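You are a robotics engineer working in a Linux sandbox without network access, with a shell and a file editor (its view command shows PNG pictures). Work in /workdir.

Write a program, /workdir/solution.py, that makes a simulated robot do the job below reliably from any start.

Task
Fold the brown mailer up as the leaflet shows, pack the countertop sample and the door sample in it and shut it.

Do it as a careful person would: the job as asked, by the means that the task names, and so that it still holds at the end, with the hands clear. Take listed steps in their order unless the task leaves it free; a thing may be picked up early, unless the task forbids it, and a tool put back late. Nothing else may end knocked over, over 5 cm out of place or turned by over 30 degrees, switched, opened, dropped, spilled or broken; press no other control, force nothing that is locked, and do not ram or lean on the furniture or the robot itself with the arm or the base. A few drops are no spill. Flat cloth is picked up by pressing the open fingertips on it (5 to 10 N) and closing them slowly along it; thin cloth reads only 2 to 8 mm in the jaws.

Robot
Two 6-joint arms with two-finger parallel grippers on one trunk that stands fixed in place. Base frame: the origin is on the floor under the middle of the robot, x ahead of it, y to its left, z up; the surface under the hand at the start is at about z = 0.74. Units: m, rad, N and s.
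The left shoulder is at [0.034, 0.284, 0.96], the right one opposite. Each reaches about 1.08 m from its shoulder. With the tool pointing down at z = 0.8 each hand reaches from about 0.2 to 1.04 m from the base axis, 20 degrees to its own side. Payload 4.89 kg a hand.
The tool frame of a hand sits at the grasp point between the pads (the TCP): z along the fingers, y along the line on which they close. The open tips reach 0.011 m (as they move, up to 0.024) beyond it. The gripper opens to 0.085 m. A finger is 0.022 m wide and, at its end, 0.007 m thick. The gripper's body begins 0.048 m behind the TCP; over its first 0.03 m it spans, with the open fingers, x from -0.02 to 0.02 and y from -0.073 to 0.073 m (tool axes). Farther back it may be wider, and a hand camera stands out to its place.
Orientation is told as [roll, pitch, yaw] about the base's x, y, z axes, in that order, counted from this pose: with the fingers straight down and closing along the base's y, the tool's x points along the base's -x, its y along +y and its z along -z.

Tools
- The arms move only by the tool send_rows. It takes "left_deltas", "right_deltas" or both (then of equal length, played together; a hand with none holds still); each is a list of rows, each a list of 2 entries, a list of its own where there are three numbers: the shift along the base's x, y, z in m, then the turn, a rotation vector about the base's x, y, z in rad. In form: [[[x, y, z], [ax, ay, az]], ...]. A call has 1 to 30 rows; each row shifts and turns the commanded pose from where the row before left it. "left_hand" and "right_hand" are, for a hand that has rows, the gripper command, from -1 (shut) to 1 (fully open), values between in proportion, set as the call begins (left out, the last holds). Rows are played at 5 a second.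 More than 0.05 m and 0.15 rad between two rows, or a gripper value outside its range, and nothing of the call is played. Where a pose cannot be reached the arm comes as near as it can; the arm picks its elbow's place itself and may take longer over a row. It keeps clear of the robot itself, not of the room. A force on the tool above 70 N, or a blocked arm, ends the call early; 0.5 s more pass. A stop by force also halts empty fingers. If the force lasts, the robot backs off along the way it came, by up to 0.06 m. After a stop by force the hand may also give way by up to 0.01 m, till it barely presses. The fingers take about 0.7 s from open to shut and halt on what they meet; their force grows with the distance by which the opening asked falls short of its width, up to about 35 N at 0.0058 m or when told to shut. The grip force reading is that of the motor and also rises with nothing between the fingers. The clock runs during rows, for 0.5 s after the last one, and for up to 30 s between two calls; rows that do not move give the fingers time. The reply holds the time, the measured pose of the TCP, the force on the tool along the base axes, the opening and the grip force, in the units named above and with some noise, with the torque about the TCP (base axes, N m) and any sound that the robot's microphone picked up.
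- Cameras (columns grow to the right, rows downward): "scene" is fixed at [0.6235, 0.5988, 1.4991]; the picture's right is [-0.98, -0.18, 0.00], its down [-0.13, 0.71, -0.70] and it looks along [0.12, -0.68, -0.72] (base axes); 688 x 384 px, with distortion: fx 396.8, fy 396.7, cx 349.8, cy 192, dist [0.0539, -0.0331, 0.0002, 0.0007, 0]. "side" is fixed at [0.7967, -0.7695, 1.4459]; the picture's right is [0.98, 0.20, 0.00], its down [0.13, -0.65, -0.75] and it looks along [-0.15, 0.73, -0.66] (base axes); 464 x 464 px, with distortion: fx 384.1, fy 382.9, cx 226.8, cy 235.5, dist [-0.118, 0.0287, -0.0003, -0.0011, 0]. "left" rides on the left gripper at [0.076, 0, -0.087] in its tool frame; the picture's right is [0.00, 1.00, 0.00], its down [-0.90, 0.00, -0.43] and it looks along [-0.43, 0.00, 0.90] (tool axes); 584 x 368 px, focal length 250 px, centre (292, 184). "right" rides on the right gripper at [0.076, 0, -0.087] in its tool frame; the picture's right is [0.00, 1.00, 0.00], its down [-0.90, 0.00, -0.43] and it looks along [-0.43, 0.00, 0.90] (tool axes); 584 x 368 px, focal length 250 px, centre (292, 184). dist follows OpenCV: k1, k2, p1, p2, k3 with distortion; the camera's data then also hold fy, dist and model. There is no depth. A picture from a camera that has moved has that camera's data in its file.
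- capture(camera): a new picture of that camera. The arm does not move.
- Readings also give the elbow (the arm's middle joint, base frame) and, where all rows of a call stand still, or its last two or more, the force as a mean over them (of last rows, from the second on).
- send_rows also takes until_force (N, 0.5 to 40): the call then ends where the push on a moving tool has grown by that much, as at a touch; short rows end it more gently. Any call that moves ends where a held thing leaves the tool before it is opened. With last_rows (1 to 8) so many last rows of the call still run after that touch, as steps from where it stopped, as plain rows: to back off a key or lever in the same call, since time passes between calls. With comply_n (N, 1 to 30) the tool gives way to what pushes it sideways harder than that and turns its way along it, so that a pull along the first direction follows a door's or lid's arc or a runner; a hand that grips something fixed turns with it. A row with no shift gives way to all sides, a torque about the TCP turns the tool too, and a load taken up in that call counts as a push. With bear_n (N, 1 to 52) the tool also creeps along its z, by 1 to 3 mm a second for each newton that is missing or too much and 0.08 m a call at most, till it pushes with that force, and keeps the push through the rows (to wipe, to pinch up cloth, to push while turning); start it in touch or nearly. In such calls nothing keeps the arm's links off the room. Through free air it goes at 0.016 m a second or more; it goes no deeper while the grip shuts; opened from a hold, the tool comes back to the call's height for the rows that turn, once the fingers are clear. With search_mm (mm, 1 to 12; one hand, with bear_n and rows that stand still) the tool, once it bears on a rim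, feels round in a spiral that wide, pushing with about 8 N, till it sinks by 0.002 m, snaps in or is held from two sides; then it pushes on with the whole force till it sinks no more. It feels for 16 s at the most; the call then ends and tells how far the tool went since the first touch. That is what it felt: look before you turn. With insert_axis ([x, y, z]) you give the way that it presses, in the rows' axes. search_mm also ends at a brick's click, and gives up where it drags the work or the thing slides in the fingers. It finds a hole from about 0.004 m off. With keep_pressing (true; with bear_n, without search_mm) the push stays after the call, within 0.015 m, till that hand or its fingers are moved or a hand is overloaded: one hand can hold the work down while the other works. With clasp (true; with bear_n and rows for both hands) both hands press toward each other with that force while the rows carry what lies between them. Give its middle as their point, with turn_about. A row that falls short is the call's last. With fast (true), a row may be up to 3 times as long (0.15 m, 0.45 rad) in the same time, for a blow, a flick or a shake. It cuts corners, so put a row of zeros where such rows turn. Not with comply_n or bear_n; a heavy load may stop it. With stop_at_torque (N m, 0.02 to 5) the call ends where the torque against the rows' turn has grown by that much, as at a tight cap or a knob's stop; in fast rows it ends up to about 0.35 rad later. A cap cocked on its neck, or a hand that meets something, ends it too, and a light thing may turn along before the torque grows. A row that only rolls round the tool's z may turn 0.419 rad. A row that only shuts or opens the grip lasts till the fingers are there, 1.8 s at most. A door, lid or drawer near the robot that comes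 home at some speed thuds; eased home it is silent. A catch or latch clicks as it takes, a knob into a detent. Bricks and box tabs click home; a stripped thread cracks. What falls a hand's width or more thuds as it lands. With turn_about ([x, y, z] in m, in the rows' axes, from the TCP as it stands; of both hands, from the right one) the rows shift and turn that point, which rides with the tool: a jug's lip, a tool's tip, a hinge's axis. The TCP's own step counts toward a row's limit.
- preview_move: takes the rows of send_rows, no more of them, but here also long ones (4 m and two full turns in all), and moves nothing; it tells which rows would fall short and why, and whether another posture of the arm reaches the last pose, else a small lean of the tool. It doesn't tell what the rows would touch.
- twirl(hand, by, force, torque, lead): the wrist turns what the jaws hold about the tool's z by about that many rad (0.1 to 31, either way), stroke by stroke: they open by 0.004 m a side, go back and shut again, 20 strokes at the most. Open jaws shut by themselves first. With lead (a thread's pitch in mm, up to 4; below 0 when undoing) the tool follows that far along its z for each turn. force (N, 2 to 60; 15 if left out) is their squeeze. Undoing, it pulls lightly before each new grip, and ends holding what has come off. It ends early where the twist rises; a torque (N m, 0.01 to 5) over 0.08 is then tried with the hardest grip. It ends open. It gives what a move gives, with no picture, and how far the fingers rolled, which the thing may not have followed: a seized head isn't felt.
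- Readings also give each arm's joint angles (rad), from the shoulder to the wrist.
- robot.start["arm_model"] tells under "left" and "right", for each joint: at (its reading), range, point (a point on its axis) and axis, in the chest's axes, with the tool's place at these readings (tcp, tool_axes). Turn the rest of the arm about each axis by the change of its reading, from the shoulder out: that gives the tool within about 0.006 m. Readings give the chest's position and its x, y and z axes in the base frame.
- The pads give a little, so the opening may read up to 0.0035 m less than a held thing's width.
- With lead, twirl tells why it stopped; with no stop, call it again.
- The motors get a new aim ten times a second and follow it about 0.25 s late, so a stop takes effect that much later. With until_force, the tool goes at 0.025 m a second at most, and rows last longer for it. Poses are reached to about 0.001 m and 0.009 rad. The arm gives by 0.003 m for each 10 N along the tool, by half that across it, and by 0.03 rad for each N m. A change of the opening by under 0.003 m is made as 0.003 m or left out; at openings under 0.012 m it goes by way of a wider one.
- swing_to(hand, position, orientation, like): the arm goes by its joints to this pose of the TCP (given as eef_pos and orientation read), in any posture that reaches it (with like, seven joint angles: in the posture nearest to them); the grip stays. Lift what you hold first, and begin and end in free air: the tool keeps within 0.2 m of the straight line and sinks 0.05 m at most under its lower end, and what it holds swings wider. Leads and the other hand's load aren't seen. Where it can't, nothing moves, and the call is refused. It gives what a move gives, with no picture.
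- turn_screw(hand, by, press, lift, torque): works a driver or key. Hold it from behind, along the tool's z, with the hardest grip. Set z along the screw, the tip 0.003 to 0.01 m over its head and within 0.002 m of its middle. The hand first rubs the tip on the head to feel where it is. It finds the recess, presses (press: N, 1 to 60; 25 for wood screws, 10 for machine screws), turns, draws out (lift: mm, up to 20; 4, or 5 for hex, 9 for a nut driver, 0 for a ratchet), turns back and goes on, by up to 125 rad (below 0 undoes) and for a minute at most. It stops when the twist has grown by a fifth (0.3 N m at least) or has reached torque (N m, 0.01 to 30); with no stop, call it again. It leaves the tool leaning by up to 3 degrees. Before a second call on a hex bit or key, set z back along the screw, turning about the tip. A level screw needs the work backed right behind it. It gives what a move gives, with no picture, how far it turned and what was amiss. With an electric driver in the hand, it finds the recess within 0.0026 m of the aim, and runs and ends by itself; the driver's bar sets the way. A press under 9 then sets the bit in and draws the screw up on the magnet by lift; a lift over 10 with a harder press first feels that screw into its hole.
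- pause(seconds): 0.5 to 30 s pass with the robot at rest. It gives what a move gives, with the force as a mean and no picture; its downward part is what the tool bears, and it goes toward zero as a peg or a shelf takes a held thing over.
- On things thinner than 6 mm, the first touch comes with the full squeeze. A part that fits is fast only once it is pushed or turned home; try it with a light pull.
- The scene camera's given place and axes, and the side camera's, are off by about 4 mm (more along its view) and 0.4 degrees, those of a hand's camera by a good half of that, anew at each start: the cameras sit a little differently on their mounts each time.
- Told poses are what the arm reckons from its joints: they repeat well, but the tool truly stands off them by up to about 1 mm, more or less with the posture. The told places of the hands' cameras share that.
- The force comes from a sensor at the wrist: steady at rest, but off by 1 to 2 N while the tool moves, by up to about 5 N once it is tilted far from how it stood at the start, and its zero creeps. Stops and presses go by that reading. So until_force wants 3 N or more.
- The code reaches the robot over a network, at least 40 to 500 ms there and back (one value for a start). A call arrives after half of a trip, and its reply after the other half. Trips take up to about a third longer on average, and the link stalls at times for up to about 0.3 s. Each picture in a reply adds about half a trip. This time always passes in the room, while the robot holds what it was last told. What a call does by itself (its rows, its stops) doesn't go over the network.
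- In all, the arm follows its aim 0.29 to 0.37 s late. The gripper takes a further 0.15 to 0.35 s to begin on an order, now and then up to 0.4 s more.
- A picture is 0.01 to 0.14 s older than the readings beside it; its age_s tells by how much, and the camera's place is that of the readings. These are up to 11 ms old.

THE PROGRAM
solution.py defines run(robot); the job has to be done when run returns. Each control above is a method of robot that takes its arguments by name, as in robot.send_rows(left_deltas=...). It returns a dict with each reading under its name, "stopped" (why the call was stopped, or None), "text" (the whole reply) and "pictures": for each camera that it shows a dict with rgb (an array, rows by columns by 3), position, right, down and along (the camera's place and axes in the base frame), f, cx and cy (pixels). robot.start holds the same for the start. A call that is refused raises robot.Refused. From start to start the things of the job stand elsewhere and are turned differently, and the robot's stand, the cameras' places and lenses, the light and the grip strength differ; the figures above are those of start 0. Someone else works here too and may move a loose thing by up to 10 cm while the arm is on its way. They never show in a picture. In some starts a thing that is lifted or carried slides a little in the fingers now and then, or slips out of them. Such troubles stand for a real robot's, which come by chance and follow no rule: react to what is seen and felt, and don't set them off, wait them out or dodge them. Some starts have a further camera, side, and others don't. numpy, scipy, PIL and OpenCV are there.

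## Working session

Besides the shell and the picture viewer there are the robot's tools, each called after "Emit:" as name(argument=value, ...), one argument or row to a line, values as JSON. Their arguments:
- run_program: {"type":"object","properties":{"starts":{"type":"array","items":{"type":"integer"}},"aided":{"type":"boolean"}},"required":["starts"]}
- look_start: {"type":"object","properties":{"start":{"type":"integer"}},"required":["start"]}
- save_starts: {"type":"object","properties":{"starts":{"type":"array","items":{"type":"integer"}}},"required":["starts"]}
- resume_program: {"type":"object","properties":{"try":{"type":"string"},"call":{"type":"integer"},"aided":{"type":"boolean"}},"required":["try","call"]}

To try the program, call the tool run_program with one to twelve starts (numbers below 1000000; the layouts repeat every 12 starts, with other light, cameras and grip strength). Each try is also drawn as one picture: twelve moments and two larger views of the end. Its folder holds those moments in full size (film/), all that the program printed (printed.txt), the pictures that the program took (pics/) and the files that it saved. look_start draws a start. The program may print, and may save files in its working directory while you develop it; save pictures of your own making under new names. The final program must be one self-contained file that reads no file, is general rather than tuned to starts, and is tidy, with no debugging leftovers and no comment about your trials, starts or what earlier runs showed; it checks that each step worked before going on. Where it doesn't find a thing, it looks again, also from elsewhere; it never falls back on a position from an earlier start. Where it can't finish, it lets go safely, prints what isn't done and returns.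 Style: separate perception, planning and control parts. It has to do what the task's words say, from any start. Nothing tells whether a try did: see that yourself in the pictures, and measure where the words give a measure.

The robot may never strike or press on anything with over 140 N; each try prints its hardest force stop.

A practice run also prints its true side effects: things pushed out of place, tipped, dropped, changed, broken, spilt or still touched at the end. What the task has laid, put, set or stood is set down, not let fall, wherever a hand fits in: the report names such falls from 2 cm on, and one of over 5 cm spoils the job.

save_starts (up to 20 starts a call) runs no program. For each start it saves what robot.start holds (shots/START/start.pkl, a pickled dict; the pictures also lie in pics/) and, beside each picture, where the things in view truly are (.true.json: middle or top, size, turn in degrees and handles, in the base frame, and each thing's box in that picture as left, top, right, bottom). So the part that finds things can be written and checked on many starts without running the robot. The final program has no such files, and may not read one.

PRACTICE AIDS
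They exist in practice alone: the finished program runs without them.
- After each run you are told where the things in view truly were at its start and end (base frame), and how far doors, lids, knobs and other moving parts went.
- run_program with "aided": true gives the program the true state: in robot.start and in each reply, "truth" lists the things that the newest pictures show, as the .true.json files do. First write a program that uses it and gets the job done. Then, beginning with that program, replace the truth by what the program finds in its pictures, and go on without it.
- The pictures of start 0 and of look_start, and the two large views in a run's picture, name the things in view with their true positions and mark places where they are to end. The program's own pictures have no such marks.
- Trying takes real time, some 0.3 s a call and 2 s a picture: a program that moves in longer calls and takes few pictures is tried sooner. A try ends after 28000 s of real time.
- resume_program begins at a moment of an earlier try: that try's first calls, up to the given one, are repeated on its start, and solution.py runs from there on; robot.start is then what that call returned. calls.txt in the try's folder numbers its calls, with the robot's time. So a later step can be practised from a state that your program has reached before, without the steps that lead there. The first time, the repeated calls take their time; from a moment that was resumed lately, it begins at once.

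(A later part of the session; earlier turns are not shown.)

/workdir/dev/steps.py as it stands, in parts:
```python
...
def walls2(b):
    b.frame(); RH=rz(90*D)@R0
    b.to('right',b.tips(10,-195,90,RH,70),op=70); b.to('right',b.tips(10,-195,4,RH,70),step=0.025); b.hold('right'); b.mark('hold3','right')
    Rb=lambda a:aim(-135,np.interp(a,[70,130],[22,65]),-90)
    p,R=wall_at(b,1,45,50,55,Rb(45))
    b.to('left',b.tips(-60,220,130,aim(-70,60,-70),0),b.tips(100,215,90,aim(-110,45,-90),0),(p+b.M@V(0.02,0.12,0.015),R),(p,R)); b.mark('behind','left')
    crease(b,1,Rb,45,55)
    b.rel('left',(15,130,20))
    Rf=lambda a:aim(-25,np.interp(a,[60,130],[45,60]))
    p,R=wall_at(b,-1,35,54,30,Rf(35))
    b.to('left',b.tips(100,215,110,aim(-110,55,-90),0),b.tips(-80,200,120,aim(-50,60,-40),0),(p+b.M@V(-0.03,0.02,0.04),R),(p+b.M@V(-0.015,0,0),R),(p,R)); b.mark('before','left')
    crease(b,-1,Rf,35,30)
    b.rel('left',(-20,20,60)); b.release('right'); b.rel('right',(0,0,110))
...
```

View /workdir/v/dry.png

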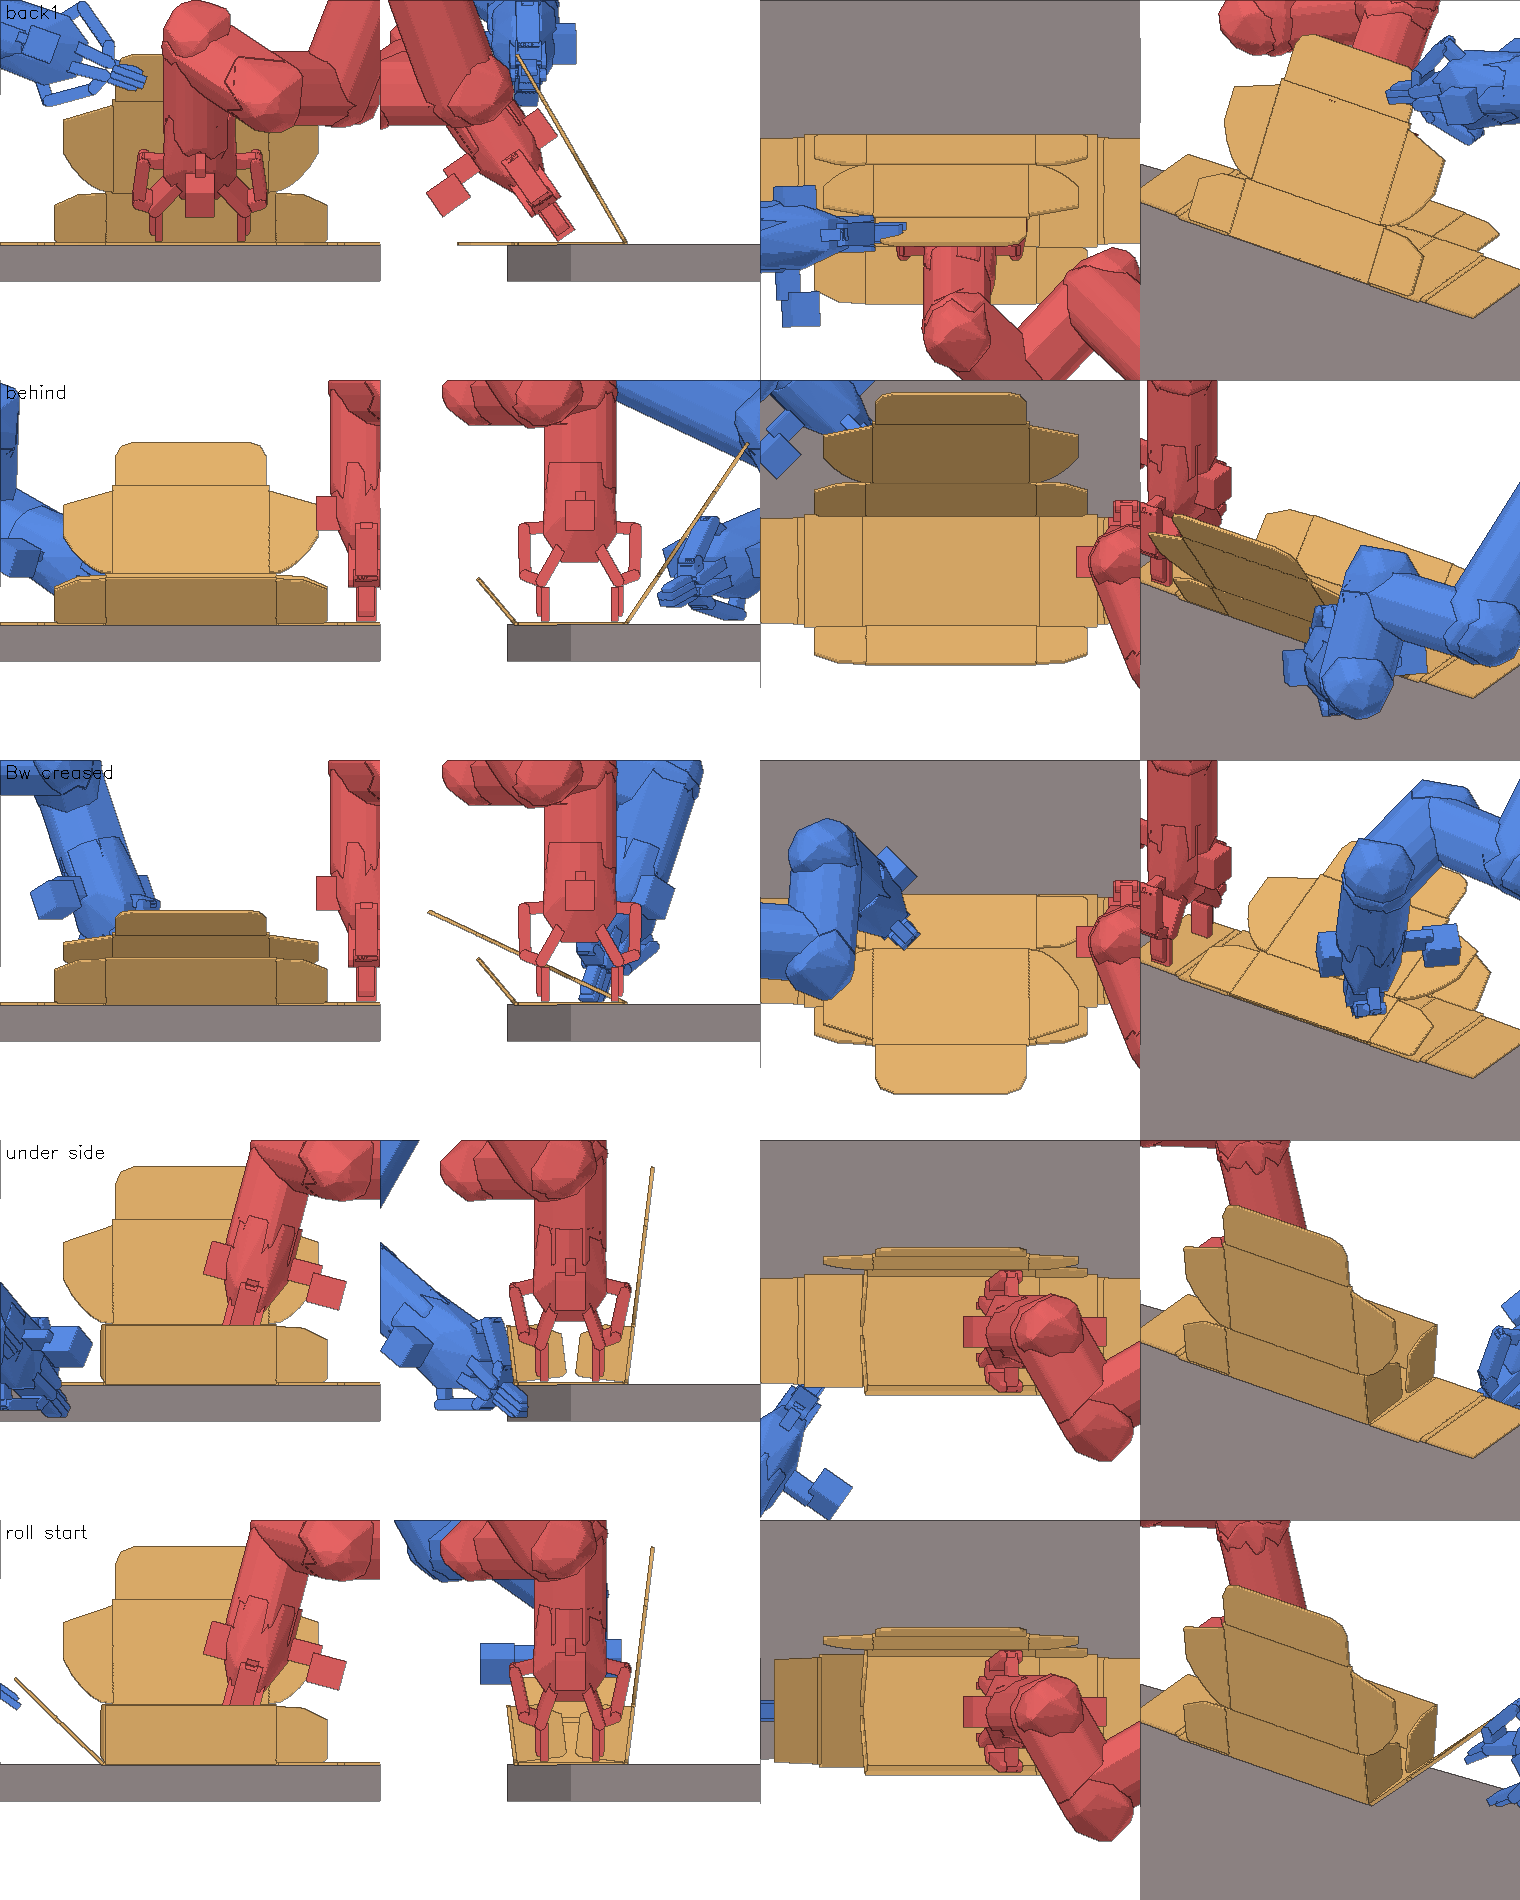

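```bash
cd /workdir && sed -i 's/b.frame(); RH=rz(90\*D)@R0/b.frame(); RH=rx(12*D)@rz(90*D)@R0/; s/np.interp(a,\[70,130\],\[22,65\])/np.interp(a,[70,130],[24,65])/' dev/steps.py && ./mk e8
```

```text
(no output)
```

Emit:
run_program(
  starts=[8],
  aided=true,
)

```text
start 8: the program ran to its end; ended at 128 s after 71 calls; force stops 0; side effects: none; picture: runs/017_start8/film.png
truly, at the start (base frame, m): brown mailer middle [0.672, 0.061, 0.741], turned -96.0 degrees; countertop sample middle [0.816, -0.162, 0.749], turned 26.0 degrees; brown mailer inside top [0.676, 0.06, 0.743], turned -96.0 degrees; door sample middle [0.698, -0.276, 0.749], turned -50.0 degrees; filter bowl middle [0.69, -0.6, 0.846], turned -90.0 degrees; brown mailer left front ear middle [0.593, 0.192, 0.741], turned to -0.0 degrees (shut 90.0, open 0.0); brown mailer front wall middle [0.579, 0.071, 0.741], turned to 0.0 degrees (shut 90.0, open 0.0); brown mailer left outer wall middle [0.686, 0.191, 0.741], turned to 0.0 degrees (shut 90.0, open 0.0); brown mailer left wall top middle [0.689, 0.227, 0.741], turned to 0.0 degrees (shut 90.0, open 0.0); brown mailer left inner wall middle [0.693, 0.262, 0.741], turned to 0.0 degrees (shut 90.0, open 0.0); brown mailer right front ear middle [0.567, -0.051, 0.741], turned to -0.0 degrees (shut 90.0, open 0.0); brown mailer right inner wall middle [0.651, -0.14, 0.741], turned to 0.0 degrees (shut 90.0, open 0.0); white insert cup middle [0.595, 0.41, 0.773], turned -92.0 degrees; brown mailer left back ear middle [0.777, 0.173, 0.741], turned to 0.0 degrees (shut 90.0, open 0.0); brown mailer back wall middle [0.766, 0.051, 0.741], turned to -0.0 degrees (shut 90.0, open 0.0); brown mailer right outer wall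 middle [0.658, -0.07, 0.741], turned to 0.0 degrees (shut 90.0, open 0.0)
truly, at the end (base frame, m): brown mailer middle [0.556, 0.059, 0.742], turned -100.0 degrees; countertop sample middle [0.816, -0.162, 0.749], turned 26.0 degrees; brown mailer inside top [0.56, 0.058, 0.743], turned -100.0 degrees; door sample middle [0.698, -0.276, 0.749], turned -50.0 degrees; brown mailer front wall middle [0.488, 0.071, 0.773], turned to 77.0 degrees (shut 90.0, open 0.0); brown mailer right lid wing middle [0.635, -0.067, 0.861], turned to 0.2 degrees (shut 90.0, open 0.0); brown mailer left front ear middle [0.508, 0.191, 0.772], turned to -1.1 degrees (shut 90.0, open 0.0); brown mailer right inner wall middle [0.522, -0.14, 0.741], turned to 0.8 degrees (shut 90.0, open 0.0); brown mailer right wall top middle [0.528, -0.105, 0.742], turned to -0.8 degrees (shut 90.0, open 0.0); brown mailer right back ear middle [0.606, -0.074, 0.771], turned to -0.8 degrees (shut 90.0, open 0.0); brown mailer right front ear middle [0.467, -0.05, 0.772], turned to -1.1 degrees (shut 90.0, open 0.0); brown mailer right outer wall middle [0.534, -0.07, 0.742], turned to 0.0 degrees (shut 90.0, open 0.0); brown mailer left outer wall middle [0.578, 0.188, 0.742], turned to 0.0 degrees (shut 90.0, open 0.0); brown mailer left wall top middle [0.584, 0.223, 0.742], turned to 0.0 degrees (shut 90.0, open 0.0); brown mailer lid middle [0.654, 0.042, 0.861], turned to 0.6 degrees (shut 90.0, open 0.0); brown mailer back wall middle [0.626, 0.047, 0.773], turned to 72.0 degrees (shut 90.0, open 0.0)
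truly, parts that move: brown mailer left front ear turns from 90 (shut) to 0 (open) degrees: -0 at the start, -13.1 to 0.4 on the way, -1.1 at the end; brown mailer front wall turns from 90 (shut) to 0 (open) degrees: 0 at the start, -1.9 to 142 on the way, 77 at the end; brown mailer left outer wall turns from 90 (shut) to 0 (open) degrees: 0 at the start, -0.1 to 0.1 on the way, 0 at the end; brown mailer left wall top turns from 90 (shut) to 0 (open) degrees: 0 at the start, -0.1 to 0 on the way, 0 at the end; brown mailer left inner wall turns from 90 (shut) to 0 (open) degrees: 0 at the start, 0 to 0 on the way, 0 at the end; brown mailer right front ear turns from 90 (shut) to 0 (open) degrees: -0 at the start, -13.1 to 0.4 on the way, -1.1 at the end; brown mailer right inner wall turns from 90 (shut) to 0 (open) degrees: 0 at the start, -0.1 to 1 on the way, 0.8 at the end; brown mailer left back ear turns from 90 (shut) to 0 (open) degrees: 0 at the start, -11.8 to 0.4 on the way, -0.8 at the end
```

```bash
cd /workdir && ./lg
```

```text
/workdir/runs/017_start8
  look   | [0.672, 0.061, 0.741] -96.0 t0
  look   | [0.672, 0.061, 0.741] -96.0 t0
   lateral [-4.4 -2.7  0. ] 14.7
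   lateral [1.5 0.5 0. ] 13.5
STOP stopped in row 4 (right hand): the held thing left the tool; the comma
  look   | [0.607, 0.064, 0.742] -96.0 t0
   lateral [-3.6 -2.7  0. ] 13.7
   lateral [-0.3  1.6  0. ] 14.5
STOP stopped in row 4 (right hand): the held thing left the tool; the comma
  look   | [0.543, 0.061, 0.742] -96.0 t0
   lateral [-4.  -2.2  0. ] 14.9
   lateral [-1.2 -0.2  0. ] 15.7
STOP stopped in row 3 (right hand): the held thing left the tool; the comma
  look   | [0.551, 0.06, 0.741] -96.0 t0
seesaw t=36.5 r tcp=[-114.    -9.9  -10. ] F=[ 1.2  2.2 -0.1] T=[-0.17  0.03 -0.11] op=0.0851 Bw=-1 Fw=-2 | [0.547, 0.06, 0.75] -95.0 t18
under t=37.8 l tcp=[263.   74.2  51.5] F=[-1.2  1.6  1.9] T=[0.17 0.02 0.19] op=0.0000 Bw=-1 Fw=-2 | [0.547, 0.06, 0.75] -95.0 t17
let go t=40.4 r tcp=[-114.6  -10.3   30.3] F=[ 1.5  2.2 -1.6] T=[-0.19  0.01 -0.13] op=0.0851 Bw=-1 Fw=-2 | [0.547, 0.06, 0.748] -96.0 t14
   lateral [-1.6 -2.8  0. ] 29.0
   lateral [-0.4 -0.1  0. ] 29.2
hold t=46.6 r tcp=[-10.5  -9.7  17.2] F=[ 1.4  1.9 29.2] T=[-0.5   0.14 -0.11] op=0.0857 Bw=13 Fw=-2 lid=9 tuckflap=1 | [0.547, 0.06, 0.741] -96.0 t0
back1 t=50.9 l tcp=[-48.   74.6 189.3] F=[-0.   1.3  2.6] T=[0.2  0.02 0.19] op=0.0000 Bw=117 Fw=-2 lid=9 tuckflap=3 | [0.547, 0.06, 0.741] -96.0 t0
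back done t=56.0 l tcp=[217.2 203.8 187.1] F=[-1.6  0.9  1.7] T=[ 0.16 -0.01  0.26] op=0.0000 Bw=52 Fw=-2 lid=1 | [0.547, 0.06, 0.741] -96.0 t0
   lateral [-9.  -3.3  0. ] 30.3
   lateral [-0.9 -0.5  0. ] 28.7
hold2 t=68.4 r tcp=[ 15.5 -34.7  13. ] F=[-1.  -0.1 28.7] T=[0.01 0.08 0.02] op=0.0860 Bw=51 Fw=-2 lid=1 | [0.546, 0.06, 0.741] -96.0 t0
below t=70.3 l tcp=[-141.8   55.9   -1.6] F=[-0.2  0.2  2.5] T=[ 0.06  0.2  -0.02] op=0.0000 Bw=51 Fw=-2 lid=1 | [0.546, 0.06, 0.741] -96.0 t0
front1 t=73.8 l tcp=[-73.5  55.5  70.8] F=[-3.1 -1.4  1.9] T=[ 0.09  0.32 -0.05] op=0.0000 Bw=50 Fw=94 lid=0 | [0.551, 0.06, 0.741] -98.0 t0
front done t=77.7 l tcp=[-139.8   65.5   91.8] F=[0.5 0.4 2.5] T=[ 0.06  0.29 -0.04] op=0.0000 Bw=50 Fw=46 lid=0 | [0.551, 0.06, 0.741] -98.0 t0
STOP stopped in row 4 (right hand): the held thing left the tool; the comma
   lateral [-3.   0.6  0. ] 28.7
   lateral [-2.5 -0.6  0. ] 29.2
   lateral [-1.8  0.1  0. ] 29.6
hold3 t=90.5 r tcp=[  10.3 -198.    18.3] F=[-1.9 -1.  29.6] T=[-0.2   0.25  0.04] op=0.0753 Bw=50 Fw=46 | [0.55, 0.06, 0.742] -98.0 t0
behind t=94.6 l tcp=[121.2  70.2  37.8] F=[-1.2  1.6 -1.6] T=[-0.26  0.07  0.29] op=0.0000 Bw=58 Llidwg=2 Riw=1 Rwt=-1 lid=1 | [0.55, 0.06, 0.742] -98.0 t0
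Bw 130 t=97.5 l tcp=[44.2 62.1 69.1] F=[2.  0.9 1. ] T=[-0.17 -0.07  0.09] op=0.0000 Bw=123 Llidwg=1 Riw=1 Rwt=-1 lid=1 | [0.545, 0.06, 0.742] -97.0 t0
STOP stopped in row 17 (left hand): the force on the tool changed by as muc
Bw creased t=101.4 l tcp=[37.1 62.7 51.7] F=[2.7 0.8 3.6] T=[-0.21  0.    0.11] op=0.0000 Bw=141 LBe=-12 Llidwg=1 RBe=-12 Riw=1 Rwt=-1 lid=1 | [0.545, 0.06, 0.742] -97.0 t0
Bw back t=104.7 l tcp=[106.2  70.7  54.6] F=[-2.3  1.5 -0.9] T=[-0.2  -0.07  0.38] op=0.0000 Bw=73 LBe=-1 Llidwg=1 RBe=-1 Riw=1 Rwt=-1 lid=1 | [0.545, 0.06, 0.742] -97.0 t0
before t=112.0 l tcp=[-129.3   37.5   38. ] F=[-0.2  0.1  3.3] T=[0.17 0.32 0.01] op=0.0000 Bw=73 Fw=46 RBe=-1 Riw=1 Rwt=-1 | [0.546, 0.06, 0.742] -97.0 t0
Fw 130 t=114.9 l tcp=[-47.1  35.3  65.7] F=[-3.2  0.8  3. ] T=[ 0.02  0.19 -0.02] op=0.0000 Bw=72 Fw=122 LBe=-1 RBe=-1 Riw=1 Rwt=-1 | [0.556, 0.059, 0.742] -100.0 t0
STOP stopped in row 17 (left hand): the force on the tool changed by as muc
Fw creased t=119.0 l tcp=[-35.1  35.3  48.4] F=[-3.3  1.   7. ] T=[-0.01  0.18 -0.06] op=0.0000 Bw=72 Fw=142 LBe=-1 LFe=-13 RBe=-1 RFe=-13 Riw=1 Rwt=-1 | [0.557, 0.059, 0.742] -100.0 t0
Fw back t=122.4 l tcp=[-106.2   37.2   61.5] F=[ 0.5 -0.1  2.9] T=[0.15 0.34 0.02] op=0.0000 Bw=72 Fw=77 LBe=-1 LFe=-1 RBe=-1 RFe=-1 Riw=1 Rwt=-1 | [0.556, 0.059, 0.742] -100.0 t0
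STOP stopped in row 4 (right hand): the held thing left the tool; the comma
  look  Bw=72 Fw=77 LFe=-1 RBe=-1 RFe=-1 Riw=1 Rwt=-1 lid=1 | [0.556, 0.059, 0.742] -100.0 t0
```

```bash
cd /workdir && ls && cat mk lg && wc -l dev/*.py && cat dev/base.py dev/base2.py
```

```text
dev
lg
mk
pics
runs
shots
solution.py
start0
v
#!/bin/bash
cd /workdir; cat dev/base.py dev/base2.py dev/steps.py dev/$1.py > solution.py
#!/bin/bash
d=$(ls -d /workdir/runs/* | tail -${1:-1} | head -1); echo $d; cat $d/log.txt
   77 dev/base.py
   46 dev/base2.py
   25 dev/cam.py
   45 dev/dry.py
   14 dev/e1.py
   18 dev/e2.py
   32 dev/e3.py
   42 dev/e4.py
   36 dev/e5.py
    5 dev/e6.py
    5 dev/e7.py
    7 dev/e8.py
  127 dev/kin.py
   98 dev/steps.py
  577 total
import numpy as np, cv2, time
from scipy.spatial.transform import Rotation as Rot
np.set_printoptions(precision=4,suppress=True,linewidth=200)
R0=np.diag([-1.,1.,-1.])
D=np.pi/180
def rpy2R(o): return Rot.from_euler('xyz',o).as_matrix()@R0
def R2rpy(R): return Rot.from_matrix(R@R0).as_euler('xyz')
def rz(a): return Rot.from_rotvec([0,0,a]).as_matrix()
def ry(a): return Rot.from_rotvec([0,a,0]).as_matrix()
def rx(a): return Rot.from_rotvec([a,0,0]).as_matrix()
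def V(*a): return np.array(a,float)
H=('left','right')
_log=open('log.txt','w')
def print(*a):
    _log.write(' '.join(str(x) for x in a)+'\n'); _log.flush()
SHORT={'left':'L','right':'R','front':'F','back':'B','inner':'i','outer':'o','wall':'w','top':'t','ear':'e','lid':'lid','wing':'wg'}
class B:
    def __init__(s,robot):
        s.r=robot; s.last=robot.start
        if 'left_eef_pos' not in s.last: s.last=robot.pause(seconds=0.5)
        s.sync(); s.things={}; s.note(robot.start); s.note(s.last)
    def sync(s,hs=H):
        if not hasattr(s,'p'): s.p={}; s.R={}
        for h in hs:
            s.p[h]=np.array(s.last[h+'_eef_pos']); s.R[h]=rpy2R(s.last[h+'_orientation'])
    def note(s,r):
        t=r.get('truth') or []
        if isinstance(t,dict): t=t.get('things',[])
        s.cur={x['name']:x for x in t}; s.things.update(s.cur)
    def frame(s):
        m=s.things['brown mailer']; s.yaw=(m['yaw']+90)*D; s.M=rz(s.yaw); s.o=V(m['centre'][0],m['centre'][1],0.74)
    def W(s,u,v,z): return s.o+s.M@V(u,v,z)/1000
    def L(s,p): return s.M.T@(np.array(p)-s.o)*1000
    def angles(s):
        o=[]
        for n,t in s.cur.items():
            if 'now' in t and n.startswith('brown mailer'):
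                if abs(t['now'])>=0.5: o.append(''.join(SHORT.get(w,w) for w in n.split()[2:])+'=%.0f'%t['now'])
        m=s.cur.get('brown mailer')
        return ' '.join(sorted(o))+(' | %s %s t%s'%(m['centre'],m['yaw'],m['tilt']) if m else '')
    def look(s,*cams,tag=''):
        for c in cams or ('scene',):
            r=s.r.capture(camera=c); s.note(r)
        print('  look',tag,s.angles())
    def show(s,h,tag=''):
        r=s.last
        print('%s t=%.1f %s tcp=%s F=%s T=%s op=%.4f'%(tag,r['time'],h[0],np.round(s.L(r[h+'_eef_pos']),1),np.round(s.M.T@np.array(r[h+'_wrist_force']),1),np.round(s.M.T@np.array(r[h+'_ft_torque']),2),r[h+'_opening']), s.angles())
    def play(s,paths,grip=None,step=0.045,ast=0.14,**kw):
        """paths: hand -> list of (p,R), equal length"""
        rows={h:[] for h in paths}; cur={h:(s.p[h],s.R[h]) for h in paths}
        for k in range(len(next(iter(paths.values())))):
            dw={}; n=1
            for h in paths:
                p,R=paths[h][k]; d=np.array(p)-cur[h][0]; w=Rot.from_matrix(R@cur[h][1].T).as_rotvec(); dw[h]=(d,w); cur[h]=(np.array(p,float),R)
                n=max(n,int(np.ceil(max(np.linalg.norm(d)/step,np.linalg.norm(w)/ast))))
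            for h in paths: rows[h]+=[[(dw[h][0]/n).tolist(),(dw[h][1]/n).tolist()]]*n
        N=len(next(iter(rows.values())))
        for i in range(0,N,30):
            a={h+'_deltas':rows[h][i:i+30] for h in rows}
            for h,g in (grip or {}).items(): a[h+'_hand']=g
            s.last=s.r.send_rows(**a,**kw); s.note(s.last)
            if s.last['stopped']:
                print('STOP',s.last['stopped'][:70]); s.sync(list(paths)); return s.last
            if 'out of reach' in s.last['text']:
                print('REACH',[l for l in s.last['text'].split('\n') if 'out of reach' in l]); raise SystemExit
        for h in paths: s.p[h],s.R[h]=cur[h]
        for h in paths:
            e=np.linalg.norm(s.p[h]-s.last[h+'_eef_pos'])
            if e>0.02: print('SHORT',h,e,[l for l in s.last['text'].split('\n') if not l.split(':')[0].replace('left_','').replace('right_','') in ('eef_pos','orientation','wrist_force','ft_torque','opening','finger_force','joint angles','elbow','chest position','chest axes','time')])
        return s.last
    def go(s,h,p,R=None,grip=None,**kw):
        return s.play({h:[(p,s.R[h] if R is None else R)]},grip=None if grip is None else {h:grip},**kw)
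    def tip(s,h,uvz,R=None,off=(0,0,0.024),**kw):
        R=s.R[h] if R is None else R
        return s.go(h,s.W(*uvz)-R@V(*off),R,**kw)
    def still(s,h,n=3,grip=None,**kw):
        return s.play({h:[(s.p[h],s.R[h])]*n},grip=None if grip is None else {h:grip},**kw)
def aim(az,el,roll=0):
    return rz(az*D)@ry((el-90)*D)@R0@rz(roll*D)
def tipz(op):
    y=op*500-5.5; return 11+np.sqrt(57.5**2-y*y)-44
def gcmd(mm): return mm/42.5-1
def unit(a): return a/np.linalg.norm(a)
class C(B):
    ang={}
    def __init__(s,robot):
        super().__init__(robot); s.dry=type(robot).__name__=='Dry'; s.op={h:s.last[h+'_opening']*1000 for h in H}
    def mark(s,tag,*hs,**ang):
        s.ang={**s.ang,**ang}
        if s.dry: s.r.snap(tag,s.ang)
        else:
            for h in hs: s.show(h,tag)
    def pose(s,uvz,R,off=(0,0,24.2)):
        R=s.M@R; return (s.W(*uvz)-R@V(*off)/1000,R)
    def run(s,paths,op=None,step=0.045,ast=0.14,**kw):
        """like play, but goes on after the false 'left the tool' stop"""
        g=None if op is None else {h:gcmd(o) for h,o in op.items()}
        if op: s.op.update(op)
        for k in range(3):
            r=s.play(paths,g,step,ast,**kw)
            if not(r['stopped'] and 'left the tool' in r['stopped']): return r
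            h=next(iter(paths)); i=int(np.argmin([np.linalg.norm(p-s.p[h]) for p,R in paths[h]])); paths={h:v[i:] for h,v in paths.items()}
        return r
    def to(s,h,*poses,op=None,**kw): return s.run({h:list(poses)},None if op is None else {h:op},**kw)
    def rel(s,h,d,**kw): return s.to(h,(s.p[h]+s.M@V(*d)/1000,s.R[h]),**kw)
    def low(s,R,op):
        """offset of the fingertips' middle and how far the lowest corner lies under it"""
        z=tipz(op/1000); return V(0,0,z), 11*abs(R[2,0])+(op/2+7)*abs(R[2,1])
    def tips(s,u,v,z,R,op):
        off,d=s.low(R,op); return s.pose((u,v,z+d),R,off)
    def hold(s,h,N=30):
        F0=V(*s.last[h+'_wrist_force']); kw=dict(bear_n=N,keep_pressing=True,insert_axis=[0,0,-1])
        s.still(h,6,**kw); s.sync([h])
        for k in range(3):
            F=(V(*s.last[h+'_wrist_force'])-F0)*[1,1,0]
            if not s.dry: print('   lateral',F.round(1),s.last[h+'_wrist_force'][2])
            if np.linalg.norm(F)<2: break
            s.play({h:[(s.p[h]+F*0.0003,s.R[h])]*3},**kw); s.sync([h])
    def release(s,h,dz=15):
        s.sync([h]); s.rel(h,(0,0,dz+10),step=0.008); s.sync([h])
    def push(s,P,n,R,op=0):
        """closed fingertip touching the face at P, whose normal n points at the finger"""
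        return s.pose(V(*P)+n*(1.4+11*abs(n@R[:,0])+(op/2+7)*abs(n@R[:,1])),R,(0,0,tipz(op/1000)))
```

```bash
cd /workdir && cat dev/steps.py dev/e8.py dev/e7.py
```

```text
def drag_to(b,x,y,h='right'):
    for k in range(5):
        b.look('scene'); b.frame(); d=V(x,y,0.74)-b.o
        if np.linalg.norm(d)<0.004 or b.dry: break
        m=d*V(1.3,2,0); m*=min(1,0.08/np.linalg.norm(m)); u=-b.M.T@(m-d)*500*0
        b.to(h,b.tips(0,0,20,R0,85),b.tips(0,0,4,R0,85),op=85); b.hold(h,15)
        b.to(h,(b.p[h]+m,b.R[h]),step=0.01,bear_n=15); b.release(h)
def edge_u(b,v): return (EDGE-b.o[0])*1000/np.cos(b.yaw)+v*np.tan(b.yaw)
EDGE=0.516
def wall_at(b,fb,a,r,v,R):
    d=V(fb*np.cos(a*D),0,np.sin(a*D)); n=V(fb*np.sin(a*D),0,-np.cos(a*D))
    return b.push(V(fb*61.5,v,1.4)+r*d,n,R)
def back1(b):
    b.frame(); RH=aim(0,55); RW=aim(-88,20,-90)
    b.run({'right':[b.tips(-108,-10,60,RH,85)],'left':[b.tips(265,130,110,RW,0)]},{'right':85,'left':0})
    b.run({'right':[b.tips(-108,-10,8,RH,85)],'left':[b.tips(270,110,36,RW,0)]})
    lever=edge_u(b,-10)+117
    b.to('right',b.tips(-108,-10,2.8-lever*np.tan(19*D),RH,85),step=0.004); b.mark('seesaw','right')
    b.to('left',b.tips(265,52,36,RW,0),step=0.02); b.mark('under','left')
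    b.to('right',b.tips(-108,-10,15,RH,85),step=0.005); b.mark('let go','right')
    b.to('right',b.tips(-5,-10,30,RH,85),step=0.03); b.to('right',b.tips(-5,-10,4,RH,85),step=0.008); b.hold('right'); b.mark('hold','right')
    b.to('left',*[wall_at(b,1,a,208,52,RW) for a in np.linspace(20,125,18)]); b.mark('back1','left',Bw=120)
    b.to('left',*[wall_at(b,1,a,208,52,RW) for a in np.linspace(125,45,10)]); b.rel('left',(0,130,40)); b.mark('back done','left',Bw=56)
    b.release('right'); b.rel('right',(0,0,30))
def front1(b):
    b.frame(); RW=aim(-25,55)
    b.run({'left':[b.tips(100,260,220,aim(-90,60,-90),0),b.tips(-100,160,160,aim(-25,70),0),b.tips(-160,70,40,RW,0)],'right':[b.tips(15,-35,30,R0,85)]*3})
    b.to('right',b.tips(15,-35,4,R0,85),step=0.01); b.hold('right'); b.mark('hold2','right')
    b.to('left',b.tips(-150,55,-28,RW,0),b.tips(-128,50,-28,RW,0),step=0.02); b.mark('below','left')
    b.to('left',*[wall_at(b,-1,a,48,50,RW) for a in np.linspace(0,105,14)]); b.mark('front1','left',Fw=105)
    b.to('left',*[wall_at(b,-1,a,48,50,RW) for a in np.linspace(105,40,6)]); b.rel('left',(-20,10,50)); b.mark('front done','left',Fw=50)
    b.release('right'); b.rel('right',(0,0,70))
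def crease(b,fb,Rf,a0,v,N=33):
    nm='Bw' if fb>0 else 'Fw'
    b.to('left',*[wall_at(b,fb,a,50,v,Rf(a)) for a in np.linspace(a0,130,11)]); b.mark(nm+' 130','left',**{nm:130})
    p,R=wall_at(b,fb,130,54,v,Rf(130))
    b.to('left',(p,R),(p+b.M@V(-fb*0.012,0,-0.045),R),step=0.003,until_force=N); b.sync(['left']); b.mark(nm+' creased','left',**{nm:155})
    b.to('left',(p,R),step=0.01); b.sync(['left'])
    b.to('left',*[wall_at(b,fb,a,50,v,Rf(a)) for a in np.linspace(130,70,7)]); b.mark(nm+' back','left',**{nm:88})
def walls2(b):
    b.frame(); RH=rx(12*D)@rz(90*D)@R0
    b.to('right',b.tips(10,-195,90,RH,70),op=70); b.to('right',b.tips(10,-195,4,RH,70),step=0.025); b.hold('right'); b.mark('hold3','right')
    Rb=lambda a:aim(-135,np.interp(a,[70,130],[24,65]),-90)
    p,R=wall_at(b,1,45,50,55,Rb(45))
    b.to('left',b.tips(-60,220,130,aim(-70,60,-70),0),b.tips(100,215,90,aim(-110,45,-90),0),(p+b.M@V(0.02,0.12,0.015),R),(p,R)); b.mark('behind','left')
    crease(b,1,Rb,45,55)
    b.rel('left',(15,130,20))
    Rf=lambda a:aim(-25,np.interp(a,[60,130],[45,60]))
    p,R=wall_at(b,-1,35,54,30,Rf(35))
    b.to('left',b.tips(100,215,110,aim(-110,55,-90),0),b.tips(-80,200,120,aim(-50,60,-40),0),(p+b.M@V(-0.03,0.02,0.04),R),(p+b.M@V(-0.015,0,0),R),(p,R)); b.mark('before','left')
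    crease(b,-1,Rf,35,30)
    b.rel('left',(-20,20,60)); b.release('right'); b.rel('right',(0,0,110))
def hands(sg): return ('left','right') if sg>0 else ('right','left')
def inside_hold(b,sg):
    """holder stands on the base, away from side sg, its knuckles stopping both walls"""
    w,h=hands(sg); b.frame(); RH=aim(sg*90,75,0)
    RH=rx(sg*15*D)@rz(sg*90*D)@R0
    b.to(h,b.tips(-12,-sg*70,130,RH,50),op=50); b.to(h,b.tips(-1,-sg*55,60,RH,50),b.tips(-1,-sg*40,4,RH,50),step=0.02); b.hold(h); b.mark('inside',h)
def ear(b,sg,fb,top=160,al=83):
    """fb=+1 back, -1 front"""
    w,h=hands(sg); nm='%s%se'%('L' if sg>0 else 'R','B' if fb>0 else 'F')
    up=V(fb*np.cos(al*D),0,np.sin(al*D)); m=V(-fb*np.sin(al*D),0,np.cos(al*D)); o=V(0,sg,0)
    def at(a,s=40,hh=24):
        d=np.cos(a*D)*o+np.sin(a*D)*m; n=np.sin(a*D)*o-np.cos(a*D)*m
        az=-sg*(90+fb*np.interp(a,[0,60,130],[15,0,-15]))
        return b.push(V(fb*61.5,sg*94,1.4)+hh*up+s*d,n,aim(az,45,-sg*90))
    p,R=at(-25,42)
    b.to(w,(p+b.M@V(0,sg*0.05,0.03),R),(p,R),op=0); b.mark(nm+' start',w)
    for a0,a1 in((-25,45),(45,100),(100,top)):
        b.to(w,*[at(a) for a in np.linspace(a0,a1,7)]); b.mark(nm+' %d'%a1,w,**{nm:a1,'Bw' if fb>0 else 'Fw':al})
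    b.to(w,*[at(a) for a in np.linspace(top,65,6)]); b.rel(w,(0,sg*45,25)); b.mark(nm+' done',w,**{nm:85})
def lift_side(b,sg):
    w,h=hands(sg); S='L' if sg>0 else 'R'; R=aim(-sg*40,35,-sg*90)
    def at(a,r=50): return b.push(V(-52,sg*(98+r*np.cos(a*D)),1.4+r*np.sin(a*D)),V(0,sg*np.sin(a*D),-np.cos(a*D)),R)
    p,_=at(-25,55)
    b.to(w,(p+b.M@V(-0.045,sg*0.02,0.09),R),(p+b.M@V(-0.045,sg*0.02,0),R)); b.to(w,(p,R),step=0.02); b.mark('under side',w)
    for a0,a1 in((-25,30),(30,60),(60,90)):
        b.to(w,*[at(a) for a in np.linspace(a0,a1,6)]); b.mark('side %d'%a1,w,**{S+'ow':a1})
    b.to(w,*[at(a) for a in np.linspace(90,25,6)]); b.rel(w,(-35,sg*15,0)); b.mark('side up',w,**{S+'ow':44})
def roll_side(b,sg):
    w,h=hands(sg); S='L' if sg>0 else 'R'; op=46
    def Rw(el): return aim(-sg*90,el,-sg*90)
    def upper(P,el,op=op,th=3.5):
        """the upper finger's tip at P"""
        R=Rw(el); y=R[:,1]*(1 if R[1,1]*sg<0 else -1)
        return b.pose(V(*P)-y*(op/2+th),R,(0,0,tipz(op/1000)))
    def lift(a): return upper((0,sg*(98+112*np.cos(a*D)+4*np.sin(a*D)),1.4+112*np.sin(a*D)-4*np.cos(a*D)),np.interp(a,[36,90],[35,15]))
    p,R=lift(36)
    b.to(w,(p+b.M@V(-0.095,0,0.01),R),op=op); b.to(w,(p,R)); b.mark('roll start',w)
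    b.to(w,*[lift(a) for a in np.linspace(36,90,7)]); b.mark('roll 0',w,**{S+'ow':90})
    def fold(v,z): return upper((0,sg*v,z),max(15,np.arcsin(min(1,(101.5-v)/49.5))/D))
    for g,pts in((45,[(93,111),(85,108),(77,102),(70,96)]),(90,[(63,88),(58,80),(55,68)]),(130,[(54,58),(53,48),(53,36)])):
        b.to(w,*[fold(*p) for p in pts],ast=0.09); b.mark('roll %d'%g,w,**{S+'wt':min(g,90),S+'iw':max(g-90,0)})
    b.to(w,b.pose((0,sg*79,26),Rw(90),(0,0,22)),step=0.01); b.mark('down',w,**{S+'wt':72,S+'iw':72})
    b.to(w,b.pose((0,sg*87,22),Rw(90),(0,0,22)),op=26,step=0.004); b.mark('half',w)
    b.to(w,b.pose((0,sg*94,20),Rw(90),(0,0,24)),op=0,step=0.002); b.still(w,3); b.mark('squeeze',w,**{S+'wt':90,S+'iw':90})
    if not b.dry: print(b.last['text'])
    b.still(w,4,grip=gcmd(35)); b.rel(w,(0,0,90)); b.mark('rolled',w)
def run(robot):
    b=C(robot); b.look('scene'); b.frame()
    b.go('left',b.p['left']+V(0,0.15,0.05))
    drag_to(b,0.551,0.06); b.mark('placed')
    back1(b); front1(b); walls2(b); b.look('scene','side')
    if b.dry:
        inside_hold(b,1); ear(b,1,1); ear(b,1,-1); lift_side(b,1); roll_side(b,1)
def run(robot):
    b=C(robot); b.look('scene'); b.frame(); b.ang=dict(Bw=68,Fw=70)
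    b.run({'left':[b.tips(0,230,150,aim(-90,60,-90),0)],'right':[b.tips(-100,-120,150,R0,50)]})
    inside_hold(b,1); b.look('scene'); b.frame()
    ear(b,1,1); ear(b,1,-1); lift_side(b,1); roll_side(b,1); b.look('scene','side')
```

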